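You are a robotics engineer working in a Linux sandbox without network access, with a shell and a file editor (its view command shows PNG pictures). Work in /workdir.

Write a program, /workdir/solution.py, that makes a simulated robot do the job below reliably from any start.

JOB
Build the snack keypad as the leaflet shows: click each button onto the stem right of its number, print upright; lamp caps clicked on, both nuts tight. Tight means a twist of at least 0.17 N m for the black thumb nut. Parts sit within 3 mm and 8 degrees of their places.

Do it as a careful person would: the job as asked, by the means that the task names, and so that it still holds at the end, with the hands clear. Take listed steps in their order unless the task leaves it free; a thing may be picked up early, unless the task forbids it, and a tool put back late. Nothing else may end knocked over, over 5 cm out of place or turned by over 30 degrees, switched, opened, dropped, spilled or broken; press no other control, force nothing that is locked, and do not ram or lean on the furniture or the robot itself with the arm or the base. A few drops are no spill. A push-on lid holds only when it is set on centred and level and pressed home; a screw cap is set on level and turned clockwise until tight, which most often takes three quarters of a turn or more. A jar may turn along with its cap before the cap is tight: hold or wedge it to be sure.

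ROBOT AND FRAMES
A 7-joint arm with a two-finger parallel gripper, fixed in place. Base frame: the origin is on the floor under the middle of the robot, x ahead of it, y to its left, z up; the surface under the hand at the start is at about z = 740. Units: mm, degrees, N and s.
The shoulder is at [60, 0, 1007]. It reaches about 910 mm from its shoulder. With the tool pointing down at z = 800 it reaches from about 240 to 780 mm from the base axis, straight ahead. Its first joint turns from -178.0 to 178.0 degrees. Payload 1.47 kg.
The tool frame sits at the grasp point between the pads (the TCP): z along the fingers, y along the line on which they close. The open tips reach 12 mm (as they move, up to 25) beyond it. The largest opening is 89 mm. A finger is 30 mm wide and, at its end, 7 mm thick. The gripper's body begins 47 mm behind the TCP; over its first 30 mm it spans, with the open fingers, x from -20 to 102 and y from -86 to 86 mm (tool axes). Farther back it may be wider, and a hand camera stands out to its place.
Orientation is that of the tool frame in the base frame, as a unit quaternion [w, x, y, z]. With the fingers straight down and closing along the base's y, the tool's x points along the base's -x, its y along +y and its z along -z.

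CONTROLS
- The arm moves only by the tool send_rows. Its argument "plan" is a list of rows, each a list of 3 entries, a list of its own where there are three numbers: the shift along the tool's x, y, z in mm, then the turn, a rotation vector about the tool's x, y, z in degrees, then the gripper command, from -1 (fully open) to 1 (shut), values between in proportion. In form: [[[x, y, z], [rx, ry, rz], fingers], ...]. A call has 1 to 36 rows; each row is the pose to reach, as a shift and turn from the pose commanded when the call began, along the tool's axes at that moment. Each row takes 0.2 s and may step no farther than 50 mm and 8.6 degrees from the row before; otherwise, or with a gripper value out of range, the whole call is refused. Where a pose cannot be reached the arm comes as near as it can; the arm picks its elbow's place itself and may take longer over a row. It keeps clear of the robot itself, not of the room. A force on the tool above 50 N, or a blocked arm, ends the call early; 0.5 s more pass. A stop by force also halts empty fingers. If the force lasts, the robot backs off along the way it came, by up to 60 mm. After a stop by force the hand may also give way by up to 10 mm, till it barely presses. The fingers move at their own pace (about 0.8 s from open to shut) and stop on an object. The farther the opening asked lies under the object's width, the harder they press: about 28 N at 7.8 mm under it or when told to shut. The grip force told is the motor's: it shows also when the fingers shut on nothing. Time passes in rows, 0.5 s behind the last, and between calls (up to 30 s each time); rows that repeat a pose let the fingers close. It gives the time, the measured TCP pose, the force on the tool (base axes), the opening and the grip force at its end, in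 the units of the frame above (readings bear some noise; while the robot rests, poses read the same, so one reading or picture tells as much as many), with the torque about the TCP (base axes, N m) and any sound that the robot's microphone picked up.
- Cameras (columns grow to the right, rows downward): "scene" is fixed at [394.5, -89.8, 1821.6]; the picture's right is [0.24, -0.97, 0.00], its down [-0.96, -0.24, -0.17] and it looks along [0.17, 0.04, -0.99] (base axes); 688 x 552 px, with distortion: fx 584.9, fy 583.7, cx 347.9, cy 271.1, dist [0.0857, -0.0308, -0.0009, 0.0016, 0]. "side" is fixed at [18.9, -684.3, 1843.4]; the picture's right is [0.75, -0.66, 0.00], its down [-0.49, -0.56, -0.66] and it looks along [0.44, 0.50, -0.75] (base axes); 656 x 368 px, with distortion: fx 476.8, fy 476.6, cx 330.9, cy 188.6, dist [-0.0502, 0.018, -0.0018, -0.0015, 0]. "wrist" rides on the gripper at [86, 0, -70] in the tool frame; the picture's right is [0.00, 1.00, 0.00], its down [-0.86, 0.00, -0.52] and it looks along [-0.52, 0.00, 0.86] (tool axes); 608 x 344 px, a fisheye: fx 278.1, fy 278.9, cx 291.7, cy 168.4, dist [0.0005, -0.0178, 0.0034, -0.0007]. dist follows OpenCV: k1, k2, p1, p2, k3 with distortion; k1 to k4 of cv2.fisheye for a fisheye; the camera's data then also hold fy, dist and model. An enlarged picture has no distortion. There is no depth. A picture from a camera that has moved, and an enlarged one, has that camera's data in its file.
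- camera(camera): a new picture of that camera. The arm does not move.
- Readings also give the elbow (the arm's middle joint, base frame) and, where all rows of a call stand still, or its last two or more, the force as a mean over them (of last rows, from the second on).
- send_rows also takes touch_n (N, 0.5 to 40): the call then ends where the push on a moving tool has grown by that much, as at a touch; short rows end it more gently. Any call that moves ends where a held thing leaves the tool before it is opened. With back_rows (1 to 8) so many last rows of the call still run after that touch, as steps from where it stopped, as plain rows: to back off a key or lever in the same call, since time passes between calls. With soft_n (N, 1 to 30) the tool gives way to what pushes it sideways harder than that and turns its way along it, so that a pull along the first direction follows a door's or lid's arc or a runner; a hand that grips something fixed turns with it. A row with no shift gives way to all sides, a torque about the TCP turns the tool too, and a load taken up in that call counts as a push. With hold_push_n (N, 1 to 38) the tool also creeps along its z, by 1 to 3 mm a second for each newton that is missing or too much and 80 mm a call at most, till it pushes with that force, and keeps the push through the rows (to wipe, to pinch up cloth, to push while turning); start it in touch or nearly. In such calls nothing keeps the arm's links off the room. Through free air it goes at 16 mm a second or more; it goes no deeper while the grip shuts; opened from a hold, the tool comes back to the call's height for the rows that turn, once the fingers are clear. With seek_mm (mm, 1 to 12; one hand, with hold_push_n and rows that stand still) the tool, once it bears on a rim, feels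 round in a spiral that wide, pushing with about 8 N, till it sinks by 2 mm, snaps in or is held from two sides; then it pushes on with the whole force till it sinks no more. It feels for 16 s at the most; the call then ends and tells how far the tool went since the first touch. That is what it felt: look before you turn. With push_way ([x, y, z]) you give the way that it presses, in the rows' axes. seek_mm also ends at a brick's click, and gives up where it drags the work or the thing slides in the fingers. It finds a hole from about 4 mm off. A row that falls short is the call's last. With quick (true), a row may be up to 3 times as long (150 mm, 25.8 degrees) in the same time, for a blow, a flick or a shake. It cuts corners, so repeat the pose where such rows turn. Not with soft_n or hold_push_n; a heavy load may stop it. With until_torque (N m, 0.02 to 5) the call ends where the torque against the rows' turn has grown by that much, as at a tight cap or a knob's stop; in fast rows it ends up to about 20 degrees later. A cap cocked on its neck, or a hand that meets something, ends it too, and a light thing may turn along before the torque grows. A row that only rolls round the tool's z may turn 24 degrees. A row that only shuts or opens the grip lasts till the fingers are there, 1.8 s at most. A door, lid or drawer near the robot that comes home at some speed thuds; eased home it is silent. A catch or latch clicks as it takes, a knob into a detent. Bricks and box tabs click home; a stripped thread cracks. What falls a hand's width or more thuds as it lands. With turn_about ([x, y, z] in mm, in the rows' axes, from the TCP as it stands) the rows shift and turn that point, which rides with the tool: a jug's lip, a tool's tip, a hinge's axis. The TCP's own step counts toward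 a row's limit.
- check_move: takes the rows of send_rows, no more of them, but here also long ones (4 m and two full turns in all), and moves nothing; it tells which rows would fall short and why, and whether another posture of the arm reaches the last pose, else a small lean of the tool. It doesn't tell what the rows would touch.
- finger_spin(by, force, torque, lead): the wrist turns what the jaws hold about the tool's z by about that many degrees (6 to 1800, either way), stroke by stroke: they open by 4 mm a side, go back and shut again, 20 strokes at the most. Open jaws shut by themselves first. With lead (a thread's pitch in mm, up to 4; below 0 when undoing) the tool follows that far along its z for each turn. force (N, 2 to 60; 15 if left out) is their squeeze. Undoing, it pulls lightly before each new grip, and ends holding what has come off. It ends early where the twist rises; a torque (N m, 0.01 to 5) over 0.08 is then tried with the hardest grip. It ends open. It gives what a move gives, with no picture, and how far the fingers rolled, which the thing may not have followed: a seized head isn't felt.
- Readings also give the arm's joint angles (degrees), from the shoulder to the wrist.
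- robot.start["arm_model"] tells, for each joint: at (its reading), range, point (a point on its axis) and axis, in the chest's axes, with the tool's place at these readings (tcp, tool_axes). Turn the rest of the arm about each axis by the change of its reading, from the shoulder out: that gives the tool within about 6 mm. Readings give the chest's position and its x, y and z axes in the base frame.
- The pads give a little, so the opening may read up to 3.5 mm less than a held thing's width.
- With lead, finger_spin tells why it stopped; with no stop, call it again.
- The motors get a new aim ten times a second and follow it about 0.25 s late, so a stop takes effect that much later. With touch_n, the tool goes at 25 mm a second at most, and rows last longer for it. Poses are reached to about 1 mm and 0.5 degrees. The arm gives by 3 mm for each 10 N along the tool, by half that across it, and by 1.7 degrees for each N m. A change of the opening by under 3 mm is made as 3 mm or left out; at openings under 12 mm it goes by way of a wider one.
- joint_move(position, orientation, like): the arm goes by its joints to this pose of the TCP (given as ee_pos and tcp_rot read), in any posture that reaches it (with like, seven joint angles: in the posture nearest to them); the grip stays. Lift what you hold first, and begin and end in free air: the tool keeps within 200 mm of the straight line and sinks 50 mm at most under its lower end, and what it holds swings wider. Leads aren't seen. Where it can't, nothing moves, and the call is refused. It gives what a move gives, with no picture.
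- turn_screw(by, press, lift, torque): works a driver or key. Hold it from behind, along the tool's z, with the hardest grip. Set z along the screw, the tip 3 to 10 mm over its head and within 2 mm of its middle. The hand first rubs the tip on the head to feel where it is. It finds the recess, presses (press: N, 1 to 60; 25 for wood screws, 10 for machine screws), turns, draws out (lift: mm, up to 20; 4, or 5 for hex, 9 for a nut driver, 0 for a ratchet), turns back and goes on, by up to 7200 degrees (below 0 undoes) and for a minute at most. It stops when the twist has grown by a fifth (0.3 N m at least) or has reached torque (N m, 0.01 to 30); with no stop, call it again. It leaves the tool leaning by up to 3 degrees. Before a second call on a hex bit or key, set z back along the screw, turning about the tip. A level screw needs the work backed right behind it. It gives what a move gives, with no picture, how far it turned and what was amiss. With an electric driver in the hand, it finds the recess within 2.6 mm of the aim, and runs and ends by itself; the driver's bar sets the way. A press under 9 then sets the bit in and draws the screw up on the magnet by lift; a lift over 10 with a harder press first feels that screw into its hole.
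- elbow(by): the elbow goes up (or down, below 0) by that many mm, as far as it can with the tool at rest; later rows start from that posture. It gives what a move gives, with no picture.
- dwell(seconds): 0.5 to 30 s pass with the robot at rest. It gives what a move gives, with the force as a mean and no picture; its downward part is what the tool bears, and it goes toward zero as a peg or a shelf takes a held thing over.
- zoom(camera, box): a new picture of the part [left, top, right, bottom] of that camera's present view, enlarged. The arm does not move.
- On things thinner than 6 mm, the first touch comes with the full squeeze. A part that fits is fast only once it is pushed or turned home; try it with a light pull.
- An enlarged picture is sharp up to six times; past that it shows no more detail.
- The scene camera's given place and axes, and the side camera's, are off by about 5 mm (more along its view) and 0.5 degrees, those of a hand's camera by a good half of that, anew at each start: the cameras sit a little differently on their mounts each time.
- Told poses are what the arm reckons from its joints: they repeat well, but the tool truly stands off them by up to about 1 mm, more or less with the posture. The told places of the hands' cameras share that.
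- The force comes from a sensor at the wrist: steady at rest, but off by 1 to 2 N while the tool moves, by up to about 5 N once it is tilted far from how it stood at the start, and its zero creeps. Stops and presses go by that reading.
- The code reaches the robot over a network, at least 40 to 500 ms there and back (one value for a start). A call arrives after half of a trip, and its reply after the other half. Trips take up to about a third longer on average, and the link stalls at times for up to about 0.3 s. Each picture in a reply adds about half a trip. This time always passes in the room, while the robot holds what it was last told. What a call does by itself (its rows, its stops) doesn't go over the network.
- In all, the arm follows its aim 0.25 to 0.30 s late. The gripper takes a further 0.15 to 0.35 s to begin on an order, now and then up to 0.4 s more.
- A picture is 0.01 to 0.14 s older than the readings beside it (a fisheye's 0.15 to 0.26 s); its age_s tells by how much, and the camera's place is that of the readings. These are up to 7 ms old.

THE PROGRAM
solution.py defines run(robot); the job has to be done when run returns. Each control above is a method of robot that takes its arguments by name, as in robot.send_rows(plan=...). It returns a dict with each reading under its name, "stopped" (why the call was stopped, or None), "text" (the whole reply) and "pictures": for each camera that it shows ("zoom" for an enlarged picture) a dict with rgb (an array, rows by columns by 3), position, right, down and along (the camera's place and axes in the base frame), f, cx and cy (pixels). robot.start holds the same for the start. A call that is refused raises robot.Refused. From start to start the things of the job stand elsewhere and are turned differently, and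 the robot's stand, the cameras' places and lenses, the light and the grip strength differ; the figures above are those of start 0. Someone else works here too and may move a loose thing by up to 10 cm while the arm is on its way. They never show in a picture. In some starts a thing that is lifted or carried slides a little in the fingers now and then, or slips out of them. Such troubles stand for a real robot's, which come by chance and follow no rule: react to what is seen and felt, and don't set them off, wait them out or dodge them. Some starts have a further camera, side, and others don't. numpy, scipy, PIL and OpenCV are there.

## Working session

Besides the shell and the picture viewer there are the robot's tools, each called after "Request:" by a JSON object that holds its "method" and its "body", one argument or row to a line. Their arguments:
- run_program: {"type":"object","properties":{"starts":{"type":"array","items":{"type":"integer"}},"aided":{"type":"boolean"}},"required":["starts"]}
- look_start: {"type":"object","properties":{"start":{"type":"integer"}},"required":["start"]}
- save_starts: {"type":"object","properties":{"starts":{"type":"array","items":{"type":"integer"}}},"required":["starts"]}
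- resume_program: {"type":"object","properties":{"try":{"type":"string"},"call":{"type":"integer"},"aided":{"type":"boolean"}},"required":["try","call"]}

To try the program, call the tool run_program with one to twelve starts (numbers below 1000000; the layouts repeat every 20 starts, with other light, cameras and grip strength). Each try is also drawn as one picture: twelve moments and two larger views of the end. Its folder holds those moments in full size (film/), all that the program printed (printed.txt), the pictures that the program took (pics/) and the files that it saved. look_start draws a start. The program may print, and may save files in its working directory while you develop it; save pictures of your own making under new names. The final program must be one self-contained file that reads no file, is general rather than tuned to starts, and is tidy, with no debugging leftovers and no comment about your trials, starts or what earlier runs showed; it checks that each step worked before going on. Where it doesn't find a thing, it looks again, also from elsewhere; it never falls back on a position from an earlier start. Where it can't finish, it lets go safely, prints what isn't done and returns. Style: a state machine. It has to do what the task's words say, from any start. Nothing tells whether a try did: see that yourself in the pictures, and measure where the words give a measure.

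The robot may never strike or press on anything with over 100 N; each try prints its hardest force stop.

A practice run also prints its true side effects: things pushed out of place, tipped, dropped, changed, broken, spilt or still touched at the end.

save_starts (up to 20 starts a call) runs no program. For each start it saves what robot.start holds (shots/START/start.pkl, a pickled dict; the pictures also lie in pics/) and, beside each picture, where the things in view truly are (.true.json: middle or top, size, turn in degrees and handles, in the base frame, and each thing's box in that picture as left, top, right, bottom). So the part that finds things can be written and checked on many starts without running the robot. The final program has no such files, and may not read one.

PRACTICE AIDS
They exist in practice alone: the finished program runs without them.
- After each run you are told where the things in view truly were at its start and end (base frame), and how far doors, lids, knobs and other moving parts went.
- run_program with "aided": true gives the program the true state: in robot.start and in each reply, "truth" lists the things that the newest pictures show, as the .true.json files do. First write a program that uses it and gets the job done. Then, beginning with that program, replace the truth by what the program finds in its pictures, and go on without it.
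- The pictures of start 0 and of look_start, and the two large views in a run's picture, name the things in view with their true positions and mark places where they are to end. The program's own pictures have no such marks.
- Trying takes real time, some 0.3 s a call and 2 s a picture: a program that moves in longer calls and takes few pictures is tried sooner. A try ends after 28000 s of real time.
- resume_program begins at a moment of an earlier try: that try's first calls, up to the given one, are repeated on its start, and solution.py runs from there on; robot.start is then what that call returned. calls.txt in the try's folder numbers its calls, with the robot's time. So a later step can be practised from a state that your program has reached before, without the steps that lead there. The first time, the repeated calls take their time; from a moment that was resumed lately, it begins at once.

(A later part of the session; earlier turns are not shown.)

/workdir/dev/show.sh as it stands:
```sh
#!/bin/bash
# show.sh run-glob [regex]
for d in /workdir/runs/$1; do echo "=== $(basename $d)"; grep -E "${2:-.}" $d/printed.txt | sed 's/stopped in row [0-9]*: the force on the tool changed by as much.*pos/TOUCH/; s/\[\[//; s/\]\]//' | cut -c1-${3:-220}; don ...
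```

```bash
cd /workdir; dev/show.sh '017*' 'calib |locate|move|hold |REPORT|^[a-zA-Z0-9 ]*: |print|Error|line' 150
```

```text
=== 017_start1
   calib [ 2.71 -0.21 -0.5 ] [ 0.11 -0.11 -0.34] [709.3  29.4 772.9] lean0.0 yaw0 ax158 0.48
   locate red cap [585.6 203.9 756.4] lean90.0 yaw-60 ax30 match 0.71 3
   move red restage [592.5 207.9 777.3] lean172.0 yaw30 ax-150 -> [514.3 181.5 767.3] lean118.0 yaw-50 ax-50 cpu 0.5
   locate red cap [521.6 173.4 750.6] lean0.0 yaw-0 ax-88 match 0.64 2
   move red restage [531.2 176.  770.2] lean180.0 yaw15 ax0 -> [534.5 171.9 770.2] lean180.0 yaw20 ax0 cpu 1.5
   locate red cap [525.3 168.3 750.6] lean0.0 yaw-0 ax125 match 0.55 2
   move red restage [535.  170.9 770.2] lean180.0 yaw15 ax0 -> [534.5 171.9 770.2] lean180.0 yaw20 ax0 cpu 1.4
   locate red cap [525.  167.9 750.6] lean0.0 yaw1 ax170 match 0.59 2
   move red restage [534.7 170.5 770.2] lean180.0 yaw15 ax0 -> [534.5 171.9 770.2] lean180.0 yaw20 ax0 cpu 1.5
   locate red cap [525.2 168.6 750.6] lean0.0 yaw1 ax111 match 0.59 2
   move red restage [534.9 171.2 770.2] lean180.0 yaw15 ax0 -> [534.5 171.9 770.2] lean180.0 yaw20 ax0 cpu 1.5
   locate red cap [524.7 168.6 750.6] lean0.0 yaw1 ax81 match 0.62 2
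   move red restage [534.3 171.2 770.2] lean180.0 yaw15 ax0 -> [534.5 171.9 770.2] lean180.0 yaw20 ax0 cpu 1.5
   locate red cap [524.3 167.7 749.2] lean2.0 yaw1 ax21 match 0.57 2
red cap: it could not be brought to its seat
   move red restage [534.3 171.2 770.2] lean180.0 yaw15 ax0 -> [534.5 171.9 770.2] lean180.0 yaw20 ax0 cpu 0.0
Not done: red cap, green cap, C, 1, 2, 3, 4, 5, 6, 7, 8, 9, 10, 11, 12, plate, left nut, right nut
=== 017_start25
   calib [-1.7   2.6  -1.92] [ 0.23  0.2  -0.18] [610.9 -70.4 772.3] lean0.0 yaw0 ax-133 0.54
   locate red button [528.8  81.7 757.8] lean180.0 yaw-2 ax-148 match 0.93 2
   print None
   locate red cap [414.4  43.3 743.1] lean32.8 yaw-0 ax-2 match 0.53 2
red cap: there is no way to take it
   locate red cap [412.8  44.  747.8] lean90.0 yaw90 ax180 match 0.63 2
   move red restage [399.8  44.  768.7] lean172.0 yaw180 ax-0 -> [427.8  12.4 771.4] lean118.0 yaw104 ax104 cpu 0.5
     45 joint_move REFUSED it found no way there; nothing moved [ 409.  149. 1024.] [ -7. -60.  47. 168. -18.  15.  67.] [  23.8  -33.9  -13.1  142.7 
   locate red cap [516.1 190.2 758. ] lean0.0 yaw3 ax-41 match 0.66 2
   move red fits [516.1 190.2 781.1] lean180.0 yaw21 ax139 -> [665.8  -4.4 807.8] lean180.0 yaw0 ax47 cpu 0.6
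   hold [-0.1 -0.  23.7] lean179.6 yaw18 ax-113 -> [-0.4 -0.  23.7] lean180.0 yaw18 ax-158 0.67
   REPORT (array([-0.01,  0.29, -0.18]), 0.7397301113778263, None)
   locate green cap [404.6 118.8 747.8] lean90.0 yaw-46 ax-136 match 0.73 3
   move green restage [398.9 113.3 768.7] lean172.0 yaw-136 ax44 -> [413.7 120.8 766.7] lean118.0 yaw-54 ax-54 cpu 0.5
green cap: the fingers closed to 0.0 mm instead of 15.0 mm
   locate green cap [388.3  21.7 747.8] lean90.0 yaw-7 ax83 match 0.69 2
   move green restage [389.3  29.7 768.7] lean172.0 yaw83 ax-97 -> [405.7  43.9 766.7] lean118.0 yaw-96 ax-96 cpu 0.5
     111 joint_move REFUSED it found no way there; nothing moved [405.  44. 842.] [ 44.  21.  -9. 127. -40.  83. 153.] [  5.8  -8.5   2.8 154.9 -12.4 
   locate green cap [404.9  32.9 750. ] lean0.0 yaw-1 ax111 match 0.77 2
   move green fits [404.9  32.9 773.1] lean180.0 yaw5 ax-69 -> [665.9 -34.4 807.8] lean180.0 yaw-60 ax47 cpu 0.6
   hold [ 0.2 -0.  22.3] lean179.9 yaw6 ax-177 -> [ 0.1 -0.1 22.4] lean180.0 yaw6 ax-179 0.55
   REPORT (array([ 0.34,  0.18, -0.03]), 0.547804678447409, None)
   move red restage [541.5  85.1 779.4] lean172.0 yaw15 ax-165 -> [515.1 120.8 781.6] lean118.0 yaw-57 ax-57 cpu 0.4
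   locate red button [517.6 108.  759.3] lean90.0 yaw33 ax123 match 0.64 3
   print ('C', 33.4)
   move red restage [508.8 121.3 777.8] lean166.0 yaw123 ax-57 -> [516.1 119.3 780.1] lean118.0 yaw-57 ax-57 cpu 0.7
     179 joint_move REFUSED it found no way there; nothing moved [515. 119. 854.] [ 54.  20. -16. 127. -66.  66. 142.] [ 23.3   7.3  -3.4 129.9 -20.2 
   locate red button [522.  110.8 757.8] lean0.0 yaw-1 ax-55 match 0.90 2
   print ('C', -157.9)
   move red fits [522.  110.8 781.6] lean180.0 yaw22 ax125 -> [ 666.  -127.4  808.3] lean180.0 yaw-180 ax47 cpu 0.4
   print None
   hold [ 0.5  0.  24.7] lean179.8 yaw179 ax146 -> None None
   locate red button [524.9 108.2 757.8] lean180.0 yaw-2 ax97 match 0.71 2
   print None
   move red restage [537.6 111.6 779.4] lean172.0 yaw15 ax-165 -> [515.1 120.8 781.6] lean118.0 yaw-57 ax-57 cpu 0.4
   locate red button [517.4 109.9 759.3] lean90.0 yaw33 ax123 match 0.83 3
   print ('C', 33.3)
   move red restage [508.6 123.2 777.8] lean166.0 yaw123 ax-57 -> [516.1 119.3 780.1] lean118.0 yaw-57 ax-57 cpu 0.7
     251 joint_move REFUSED it found no way there; nothing moved [515. 119. 854.] [ 54.  20. -16. 127. -66.  66. 142.] [ 25.1   6.9  -5.1 130.5 -20.5 
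   locate red cap [521.2 107.4 746.5] lean21.9 yaw3 ax-43 match 0.33 2
     297 joint_move REFUSED it found no way there; nothing moved [278.  32. 942.] [ -58. -105.   35.  170.   56.  104.  -61.] [ 46.  -40.2   1.4 162.3
     301 joint_move REFUSED it found no way there; nothing moved [ 284. -165.  942.] [-44. -59.   7. 170.  12.  49. -16.] [ 17.  -83.7 -11.2 176.8 -11
   locate red cap [522.  114.2 758. ] lean0.0 yaw-0 ax-90 match 0.35 2
     340 joint_move REFUSED it found no way there; nothing moved [278.  32. 942.] [ -58. -105.   35.  170.   56.  104.  -61.] [ 45.8 -39.7   1.5 161.8
     344 joint_move REFUSED it found no way there; nothing moved [ 285. -164.  942.] [-44. -59.   7. 170.  12.  49. -16.] [ 16.7 -83.8 -11.3 176.9 -11
   locate red cap [523.3 114.8 758. ] lean0.0 yaw-0 ax-108 match 0.35 2
C: it is nowhere to be seen
Not done: C, 1, 2, 3, 4, 5, 6, 7, 8, 9, 10, 11, 12, plate, left nut, right nut
=== 017_start31
   calib [ 0.    1.74 -2.65] [0.09 0.24 0.06] [660.6 -20.  772. ] lean0.0 yaw0 ax-1 0.19
   locate red cap [585.9 127.5 755.5] lean90.0 yaw22 ax-68 match 0.71 3
   move red restage [588.9 120.  776.4] lean172.0 yaw-68 ax112 -> [563.7 191.6 774.4] lean118.0 yaw-51 ax-51 cpu 0.5
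   locate red cap [576.7 175.8 755.5] lean90.0 yaw-69 ax21 match 0.60 3
   move red restage [584.2 178.7 776.4] lean172.0 yaw21 ax-159 -> [563.7 191.6 774.4] lean118.0 yaw-51 ax-51 cpu 0.5
   locate red cap [573.3 181.3 755.5] lean90.0 yaw-68 ax22 match 0.67 3
   move red restage [580.7 184.4 776.4] lean172.0 yaw22 ax-158 -> [563.7 191.6 774.4] lean118.0 yaw-51 ax-51 cpu 0.5
   locate red cap [574.6 180.6 755.5] lean90.0 yaw-70 ax20 match 0.72 3
   move red restage [582.  183.4 776.4] lean172.0 yaw20 ax-160 -> [563.7 191.6 774.4] lean118.0 yaw-51 ax-51 cpu 0.5
   locate red cap [571.6 182.9 757.7] lean0.0 yaw-1 ax-62 match 0.79 2
   move red fits [571.6 182.9 780.8] lean180.0 yaw17 ax118 -> [715.6  46.  807.5] lean180.0 yaw0 ax179 cpu 0.6
   hold [-0.1  0.  23. ] lean179.7 yaw18 ax-18 -> [-0.6 -0.2 22.8] lean180.0 yaw18 ax-167 0.71
   REPORT (array([-0.06, -0.01,  0.18]), 0.7321344346464874, None)
   locate green cap [543.7 108.7 755.5] lean90.0 yaw-28 ax-118 match 0.64 3
   move green restage [539.9 101.7 776.4] lean172.0 yaw-118 ax62 -> [565.  172.  774.4] lean118.0 yaw-53 ax-53 cpu 0.5
   locate green cap [571.8 163.4 749.7] lean0.0 yaw0 ax-70 match 0.42 2
green cap: there is no way to take it
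   locate green cap [596.1 116.1 757.7] lean0.0 yaw-1 ax-42 match 0.69 2
   move green fits [596.1 116.1 780.8] lean180.0 yaw89 ax138 -> [715.6  16.  807.5] lean180.0 yaw60 ax179 cpu 0.2
   hold [ 0.  -0.  23.2] lean179.8 yaw90 ax89 -> [ 2.4  0.1 20.2] lean180.0 yaw90 ax6 0.61
   locate green cap [573.4 158.6 757.7] lean0.0 yaw0 ax20 match 0.74 2
   move green fits [573.4 158.6 780.8] lean180.0 yaw18 ax-160 -> [715.6  16.  807.5] lean180.0 yaw60 ax179 cpu 0.5
   hold [-0.3  0.  23.2] lean180.0 yaw18 ax-12 -> [ 2.3  0.1 20.2] lean180.0 yaw18 ax-0 0.61
   locate green cap [573.4 157.4 757.7] lean0.0 yaw0 ax176 match 0.78 2
   move green fits [573.4 157.4 780.8] lean180.0 yaw18 ax-4 -> [715.6  16.  807.5] lean180.0 yaw60 ax179 cpu 0.5
   hold [ 0.1 -0.  22.6] lean179.8 yaw18 ax144 -> [-0.3  0.  22.5] lean180.0 yaw18 ax143 0.64
   REPORT (array([-0.05, -0.06,  0.61]), 0.5096524574550755, None)
   locate red button [436.1 146.6 749.5] lean0.0 yaw-1 ax52 match 1.00 2
   print ('C', 151.5)
   move red fits [436.1 146.6 773.3] lean180.0 yaw152 ax-128 -> [715.7 -77.  808. ] lean180.0 yaw0 ax179 cpu 0.4
   print ('C', 0.7)
   hold [-0.9  0.  24.1] lean179.6 yaw0 ax4 -> [-0.9 -0.5 24.5] lean180.0 yaw1 ax-3 0.83
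   print ('C', 1.5)
   REPORT (array([-0.03,  0.06,  0.25]), 0.9345839868070044, ('C', 1.4996090202257903))
   locate blue button [ 680.5 -245.   757.1] lean5.8 yaw0 ax94 match 0.68 2
   print ('1', -24.6)
   move blue restage [ 680.5 -245.   775.8] lean180.0 yaw-90 ax0 -> [ 477.6 -202.6  768.2] lean174.0 yaw-26 ax154 cpu 0.9
   locate blue button [ 476.5 -201.5  749.5] lean0.0 yaw2 ax36 match 0.86 2
   print ('1', 39.1)
   move blue fits [ 476.5 -201.5  773.3] lean180.0 yaw39 ax-144 -> [680.6  37.  808. ] lean180.0 yaw0 ax179 cpu 0.4
   print ('1', -1.1)
   hold [ 0.3  0.  23.6] lean180.0 yaw-0 ax-2 -> [-1.7 -0.4 26.1] lean180.0 yaw-1 ax-1 0.87
1: it did not click
   print ('1', -0.6)
   hold [-1.7 -0.4 26.1] lean180.0 yaw-1 ax-1 -> [-3.  -0.5 23.4] lean173.6 yaw-1 ax0 0.85
1: it did not click
   locate blue button [ 470.5 -218.   749.5] lean0.0 yaw-1 ax37 match 0.83 2
   print ('1', -22.6)
   move blue fits [ 470.5 -218.   773.3] lean180.0 yaw-23 ax-143 -> [680.6  37.  808. ] lean180.0 yaw0 ax179 cpu 0.3
   print ('1', -0.6)
   hold [-0.9 -0.  23.8] lean179.6 yaw0 ax-30 -> [-2.3 -0.6 26.3] lean180.0 yaw-1 ax-14 0.81
1: it did not click
   print ('1', 0.4)
   hold [-2.3 -0.6 26.3] lean180.0 yaw-1 ax-14 -> [-4.7 -0.6 24.9] lean180.0 yaw0 ax-179 0.79
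1: it did not click
   locate blue button [ 466.4 -198.   749.5] lean0.0 yaw1 ax10 match 0.86 2
   print ('1', -23.9)
   move blue fits [ 466.4 -198.   773.3] lean180.0 yaw-24 ax-170 -> [680.6  37.  808. ] lean180.0 yaw0 ax179 cpu 0.4
   print ('1', -1.0)
   hold [ 0.  -0.  23.7] lean180.0 yaw0 ax-15 -> [-1.7 -0.4 26.1] lean180.0 yaw-1 ax-4 0.86
1: it did not click
Not done: 1, 2, 3, 4, 5, 6, 7, 8, 9, 10, 11, 12, plate, left nut, right nut
=== 017_start7
   calib [-0.74  3.54  2.95] [-0.05 -0.43  0.16] [611.  -68.2 772.3] lean0.0 yaw0 ax-127 0.42
   locate red cap [488.9  50.2 755.8] lean90.0 yaw-81 ax9 match 0.75 2
   move red restage [496.8  51.4 776.8] lean172.0 yaw9 ax-171 -> [429.6  -4.1 766.7] lean118.0 yaw102 ax102 cpu 0.5
   locate red cap [423.7   4.9 750.1] lean0.0 yaw-0 ax138 match 0.64 2
   move red fits [423.7   4.9 773.1] lean180.0 yaw-0 ax-42 -> [665.8  -2.1 807.8] lean180.0 yaw0 ax53 cpu 0.6
   hold [-0.2  0.  22.5] lean179.8 yaw-0 ax-90 -> [-2.9 -0.  25.4] lean176.8 yaw-0 ax-176 0.69
   locate red cap [429.1  -7.2 750.1] lean0.0 yaw1 ax-27 match 0.68 2
   move red fits [429.1  -7.2 773.1] lean180.0 yaw1 ax153 -> [665.8  -2.1 807.8] lean180.0 yaw0 ax53 cpu 0.6
   hold [-0.4  0.  23.7] lean179.5 yaw-0 ax-14 -> [-0.5  0.  23.8] lean180.0 yaw-0 ax-165 0.67
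   REPORT (array([-0.02, -0.54,  0.14]), 0.7043267597625957, None)
   locate green cap [442.  209.5 747.8] lean90.0 yaw77 ax167 match 0.74 3
   move green restage [434.2 211.3 768.8] lean172.0 yaw167 ax-13 -> [413.1 203.9 766.7] lean118.0 yaw-42 ax-42 cpu 0.5
   locate green cap [425.6 194.4 747.8] lean90.0 yaw-63 ax27 match 0.72 3
   move green restage [432.8 198.  768.8] lean172.0 yaw27 ax-153 -> [413.7 184.4 766.7] lean118.0 yaw-45 ax-45 cpu 0.5
   locate green cap [425.2 175.3 747.8] lean90.0 yaw-65 ax25 match 0.78 3
   move green restage [432.4 178.7 768.8] lean172.0 yaw25 ax-155 -> [413.7 184.4 766.7] lean118.0 yaw-45 ax-45 cpu 0.5
   locate green cap [420.6 177.1 750.1] lean0.0 yaw-0 ax84 match 0.76 2
   move green fits [420.6 177.1 773.1] lean180.0 yaw24 ax-96 -> [665.9 -32.1 807.8] lean180.0 yaw-60 ax53 cpu 0.5
   hold [ 0.6 -0.  22.9] lean179.9 yaw24 ax-168 -> [ 0.3  0.1 22.9] lean180.0 yaw24 ax-177 0.54
   REPORT (array([-0.17, -0.19, -0.02]), 0.5505297410086892, None)
   locate red cap [488.6 103.4 746.7] lean24.6 yaw3 ax-45 match 0.30 2
     202 joint_move REFUSED it found no way there; nothing moved [280.  37. 943.] [ -56. -105.   36.  170.   57.  103.  -59.] [ 45.9 -38.5   1.6 161.4
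     206 joint_move REFUSED it found no way there; nothing moved [ 286. -159.  943.] [-48. -60.  12. 170.  18.  51. -19.] [ 17.9 -82.  -10.2 176.2 -11
   locate red button [490.8 106.8 757.8] lean0.0 yaw1 ax62 match 1.01 2
   print ('C', 21.7)
   move red fits [490.8 106.8 781.6] lean180.0 yaw22 ax-118 -> [ 666.1 -125.1  808.3] lean180.0 yaw0 ax53 cpu 0.4
   print ('C', -1.7)
   hold [ 0.1 -0.  24. ] lean180.0 yaw-0 ax-6 -> [-0.3  0.1 24.1] lean180.0 yaw-2 ax6 0.88
   print ('C', -0.3)
   REPORT (array([ 0.03, -0.42,  0.2 ]), 0.9390400468413268, ('C', -0.4995949486514917))
   locate blue button [ 649.3 -300.6  757.8] lean180.0 yaw0 ax-52 match 0.87 2
   print None
   locate blue button [ 633.7 -471.8  757.8] lean0.0 yaw0 ax96 match 0.84 2
   print ('2', 139.0)
   locate blue button [ 455.  -290.5  751.3] lean90.0 yaw71 ax161 match 0.59 3
   print ('3', 70.8)
   locate blue button [ 359.4 -361.9  749.8] lean0.0 yaw-1 ax-47 match 0.81 2
   print ('4', -28.3)
   move blue restage [ 662.4 -300.6  779.5] lean172.0 yaw0 ax180 -> [432.4 -73.  773.7] lean118.0 yaw-113 ax-113 cpu 0.6
   locate blue button [429.6 -81.4 751.3] lean90.0 yaw-23 ax67 match 0.64 3
   print ('1', 157.0)
   move blue restage [435.8 -66.8 769.8] lean166.0 yaw67 ax-113 -> [431.6 -74.6 772.2] lean118.0 yaw-113 ax-113 cpu 0.7
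     288 joint_move REFUSED it found no way there; nothing moved [431. -75. 847.] [ 25.  24. -11. 121. -41.  84. 150.] [ -5.7   2.2   1.2 142.2 -20.4 
   locate blue button [427.1 -85.4 749.8] lean0.0 yaw-0 ax56 match 0.73 2
   print ('1', -67.1)
   move blue fits [427.1 -85.4 773.6] lean180.0 yaw-67 ax-124 -> [630.8 -11.2 808.3] lean180.0 yaw0 ax53 cpu 0.4
   print ('1', 2.2)
   hold [-0.3  0.  24.1] lean179.9 yaw0 ax-34 -> [-0.5 -0.  24.3] lean180.0 yaw2 ax-1 0.86
   print ('1', 1.2)
   REPORT (array([ 0.05, -0.59,  0.16]), 0.965626331325566, ('1', 1.0004392133778026))
   move blue restage [ 637.  -475.   780.5] lean166.0 yaw-45 ax-45 -> [ 550.4 -450.3  780.5] lean166.0 yaw-43 ax-43 cpu 1.5
   locate blue button [ 548.2 -448.4  758.7] lean2.5 yaw-1 ax69 match 0.74 2
   print ('2', 140.0)
   move blue restage [ 555.2 -455.4  778. ] lean180.0 yaw-45 ax0 -> [ 554.3 -454.   777.6] lean180.0 yaw-43 ax0 cpu 0.7
   locate blue button [ 527.3 -426.9  757.8] lean180.0 yaw0 ax-49 match 0.81 2
   print None
   move blue restage [ 536.6 -436.1  779.5] lean172.0 yaw-45 ax135 -> [ 512.8 -434.6  781.7] lean118.0 yaw28 ax28 cpu 0.4
   locate blue button [ 521.9 -428.8  759.3] lean90.0 yaw-63 ax-153 match 0.82 3
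   print ('2', -63.1)
   move blue restage [ 507.7 -436.   777.8] lean166.0 yaw-153 ax27 -> [ 514.4 -433.8  780.2] lean118.0 yaw28 ax28 cpu 0.7
     391 joint_move REFUSED it found no way there; nothing moved [ 515. -433.  855.] [ -91.   49.   39.   94.   43.   54. -119.] [-55.7  34.3   9.3  9
   locate blue button [ 524.8 -427.6  757.8] lean180.0 yaw-2 ax-78 match 0.87 2
   print None
   move blue restage [ 534.1 -436.9  779.5] lean172.0 yaw-45 ax135 -> [ 512.8 -434.6  781.7] lean118.0 yaw28 ax28 cpu 0.4
2: a part is no longer where it was
   locate blue button [ 570.5 -469.1  758.4] lean6.0 yaw0 ax88 match 0.67 2
   print ('2', 31.6)
   move blue restage [ 570.5 -469.1  777.1] lean180.0 yaw-90 ax0 -> [ 528.3 -428.6  776.5] lean174.0 yaw-42 ax138 cpu 0.7
   locate blue button [ 527.3 -427.6  757.8] lean0.0 yaw3 ax180 match 0.88 2
   print ('2', 79.1)
2: it could not be brought to its seat
   move blue restage [ 570.5 -469.1  777.1] lean180.0 yaw-90 ax0 -> [ 528.3 -428.6  776.5] lean174.0 yaw-42 ax138 cpu 0.0
Not done: 2, 3, 4, 5, 6, 7, 8, 9, 10, 11, 12, plate, left nut, right nut
```

```bash
cd /workdir; ls; wc -l src/*.py
```

```text
__pycache__
dev
pics
runs
shots
solution.py
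src
start0
tmp
   85 src/10_head.py
   59 src/20_shapes.py
   68 src/25_kit.py
   37 src/26_prints.py
  149 src/30_view.py
  165 src/35_parts.py
   23 src/40_calib.py
  199 src/50_bench.py
  180 src/60_arm.py
  174 src/65_plan.py
  438 src/80_job.py
 1577 total
```

```bash
cd /workdir; cat src/10_head.py src/20_shapes.py src/25_kit.py
```

```text
"""Builds the snack keypad: lamp caps and buttons, then the face plate, then both thumb nuts.

Units are mm, degrees and N. The hand's orientation is written as a heading (the way its camera
side faces) and a tilt about the line on which the fingers close (above 0 lifts the camera side).
"""
import copy
import functools
import itertools
from dataclasses import dataclass, field

import cv2
import numpy as np
from scipy import ndimage
from scipy.optimize import least_squares
from scipy.spatial.transform import Rotation

EX, EY, UP = np.eye(3)


# ---------------------------------------------------------------- geometry

def unit(v):
    return v / np.maximum(np.linalg.norm(v, axis=-1, keepdims=True), 1e-9)


def wrap(angle):
    return (angle + 180) % 360 - 180


def turn(vector):
    """The rotation matrix of a rotation vector in degrees."""
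    return cv2.Rodrigues(np.radians(np.asarray(vector, float)))[0]


def turn_vector(rot):
    return Rotation.from_matrix(rot).as_rotvec(degrees=True)


def bearing(v):
    return float(np.degrees(np.arctan2(v[1], v[0])))


def angle_between(a, b):
    return float(np.degrees(np.arccos(np.clip(unit(a) @ unit(b), -1, 1))))


def level(heading):
    return turn(UP * heading) @ EX


def hand(heading, tilt=0.0):
    return turn(UP * heading) @ np.diag([1.0, -1.0, -1.0]) @ turn(EY * tilt)


@dataclass
class Pose:
    at: np.ndarray
    rot: np.ndarray = field(default_factory=lambda: np.eye(3))

    def place(self, points):
        return np.asarray(points, float) @ self.rot.T + self.at

    def local(self, points):
        return (np.asarray(points, float) - self.at) @ self.rot

    def __matmul__(self, other):
        return Pose(self.place(other.at), self.rot @ other.rot)

    def inverse(self):
        return Pose(-self.at @ self.rot, self.rot.T)

    def shifted(self, by):
        return Pose(self.at + by, self.rot)

    @property
    def axis(self):
        return self.rot[:, 2]

    @property
    def lean(self):
        return angle_between(self.axis, UP)

    @property
    def yaw(self):
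        return bearing(self.rot[:, 0])


# ---------------------------------------------------------------- shapes

class Shape:
    """Points on the edges of a solid, each with its tangent and the normals of its two faces."""

    def __init__(self, *edge_lists):
        rows = [np.broadcast_arrays(*[np.atleast_2d(np.asarray(v, float)) for v in edge])
                for edges in edge_lists for edge in edges]
        self.points, self.tangents, self.face_a, self.face_b, crease = map(np.vstack, zip(*rows))
        self.crease = crease[:, 0] > 0

    def edges_seen(self, pose, eye):
        """The edge points that face the eye, the way out across each, and which are outline."""
        sight = pose.local(eye) - self.points
        a, b = (np.sum(face * sight, axis=1) > 0 for face in (self.face_a, self.face_b))
        seen = (a != b) | (a & self.crease)
        across = unit(np.cross(self.tangents[seen], sight[seen]))
        outward = np.sum(across * (self.face_a + self.face_b)[seen], axis=1, keepdims=True) >= 0
        return pose.place(self.points[seen]), np.where(outward, across, -across) @ pose.rot.T, (a != b)[seen]


def lathe(profile, centre=(0, 0, 0), count=60):
    """The edges of a solid of revolution from its (radius, height, is a crease) corners."""
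    def spokes(offset):
        angles = (np.arange(count) + offset) * 2 * np.pi / count
        return np.column_stack([np.cos(angles), np.sin(angles), np.zeros(count)])

    out, before, after = spokes(0), spokes(-0.5), spokes(0.5)
    corners = np.array(profile, float)[:, :2]
    slopes = unit(np.diff(corners, axis=0))
    edges = []
    for k, ((r, z), (dr, dz)) in enumerate(zip(corners, slopes)):
        if k:
            below = slopes[k - 1]
            edges.append((centre + out * r + UP * z, np.cross(UP, out), out * below[1] - UP * below[0],
                          out * dz - UP * dr, profile[k][2]))
        if dz:
            length = np.linalg.norm(corners[k + 1] - corners[k])
            steps = max(1, round(length))
            for s in (np.arange(steps) + 0.5) * length / steps:
                edges.append((centre + out * (r + s * dr) + UP * (z + s * dz), out * dr + UP * dz,
                              before * dz - UP * dr, after * dz - UP * dr, False))
    return edges


def block(low, high, spacing=1.0):
    """The edges of a box."""
    edges = []
    for along in range(3):
        i, j = (along + 1) % 3, (along + 2) % 3
        for si, sj in itertools.product((0, 1), repeat=2):
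            run = np.arange(low[along] + spacing / 2, high[along], spacing)
            points = np.zeros((len(run), 3))
            points[:, along], points[:, i], points[:, j] = run, (low, high)[si][i], (low, high)[sj][j]
            axes = np.eye(3)
            edges.append((points, axes[along], axes[i] * (2 * si - 1), axes[j] * (2 * sj - 1), False))
    return edges


# ---------------------------------------------------------------- the kit
# Places are in the frame of the circuit board's top face: x toward its top row, y to the left.

NUMBERS = [str(n) for n in range(1, 13)]
SEATS = {"red cap": (55, 66), "green cap": (55, 36), "C": (55, -57),
         **{name: (20 - 36 * (k // 4), 57 - 38 * (k % 4)) for k, name in enumerate(NUMBERS)}}
STUDS = {"left nut": (-8, 101), "right nut": (-8, -101)}
BASE_TOP, STEM_TOP, WALL_TOP, STUD_TOP = 3.0, 10.0, 8.0, 24.0
SEATED_FOOT, PLATE_TOP = 2.7, 10.5
STEPS = [*SEATS, "plate", *STUDS]


def stem_edges(x=0.0, y=0.0, count=32):
    """A stem on its square base."""
    profile = [(0, BASE_TOP, 0), (3.2, BASE_TOP, 0), (3.2, 8.8, 1), (2, STEM_TOP, 1), (0, STEM_TOP, 0)]
    return block((x - 6, y - 6, 0), (x + 6, y + 6, BASE_TOP)) + lathe(profile, (x, y, 0), count)


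STEM = Shape(stem_edges())
STUD = Shape(lathe([(3, PLATE_TOP + 1, 0), (3, 22.4, 0), (2, STUD_TOP, 1), (0, STUD_TOP, 0)], count=32))
BOARD = Shape(*[stem_edges(*seat, count=16) for seat in SEATS.values()])


@dataclass(eq=False)
class Kind:
    """A round part. Its frame lies at its middle, z toward its top and x toward the top of its print."""
    name: str
    radius: float
    half: float      # half its height
    straight: float  # its side is straight up to here
    lifts: tuple     # how far over its foot the fingertips may end when it is fitted
    shape: Shape

    def height(self, axis):
        """How far it reaches over and under its middle when its axis points some way."""
        return self.half * abs(axis[2]) + self.radius * np.hypot(*axis[:2])


BUTTON = Kind("button", 11, 9.5, 8, (8,),
              Shape(lathe([(0, -9.5, 0), (4.8, -9.5, 1), (11, -9.5, 1), (11, 8, 1), (9.45, 9.7, 1), (0, 9.7, 0)])))
CAP = Kind("cap", 7.5, 9.75, 5.25, (5.5, 7.5),
           Shape(lathe([(0, -9.75, 0), (4.8, -9.75, 1), (7, -9.75, 1), (7.5, -9.25, 0), (7.5, 5.25, 0), (6, 8.25, 0),
                        (3, 9.75, 0), (0, 9.75, 0)], count=48)))
NUT = Kind("nut", 11.8, 8.6, 8, (4,),
           Shape(lathe([(0, -8.5, 0), (4.4, -8.5, 1), (11.8, -8.5, 1), (11.8, 8.2, 1), (10.4, 9, 0), (0, 9, 0)])))

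COLOURS = {"red cap": "red", "green cap": "green", "C": "red", "left nut": "black", "right nut": "black",
           **{name: ("blue", "white", "yellow")[k // 4] for k, name in enumerate(NUMBERS)}}
KINDS = {name: CAP if "cap" in name else NUT if "nut" in name else BUTTON for name in COLOURS}

# The plate's frame is the board's, raised to the plate's top face.
PLATE_HALF, PLATE_THICK = (75, 115), 3.0
HANDLE, HANDLE_HALF, HANDLE_TOP = (55, -8), (9, 26), 17.0
RAIL_TOP, MAT_TOP, TABLE_TOP = -10.0, -24.0, -32.0
TABLE_HEIGHT = 740.0
MAT_TONES = (-0.3, 0.02)


def hole_edges(x, y, radius):
    return lathe([(radius + 1, -PLATE_THICK, 0), (radius, -PLATE_THICK, 0), (radius, 0, 0), (radius + 1, 0, 0)],
                 (x, y, 0), count=round(3 * radius))


PLATE = Shape(block((-PLATE_HALF[0], -PLATE_HALF[1], -PLATE_THICK), (*PLATE_HALF, 0), spacing=3),
              *[hole_edges(*seat, KINDS[name].radius + 1) for name, seat in SEATS.items()],
              *[hole_edges(*stud, 4) for stud in STUDS.values()])
```

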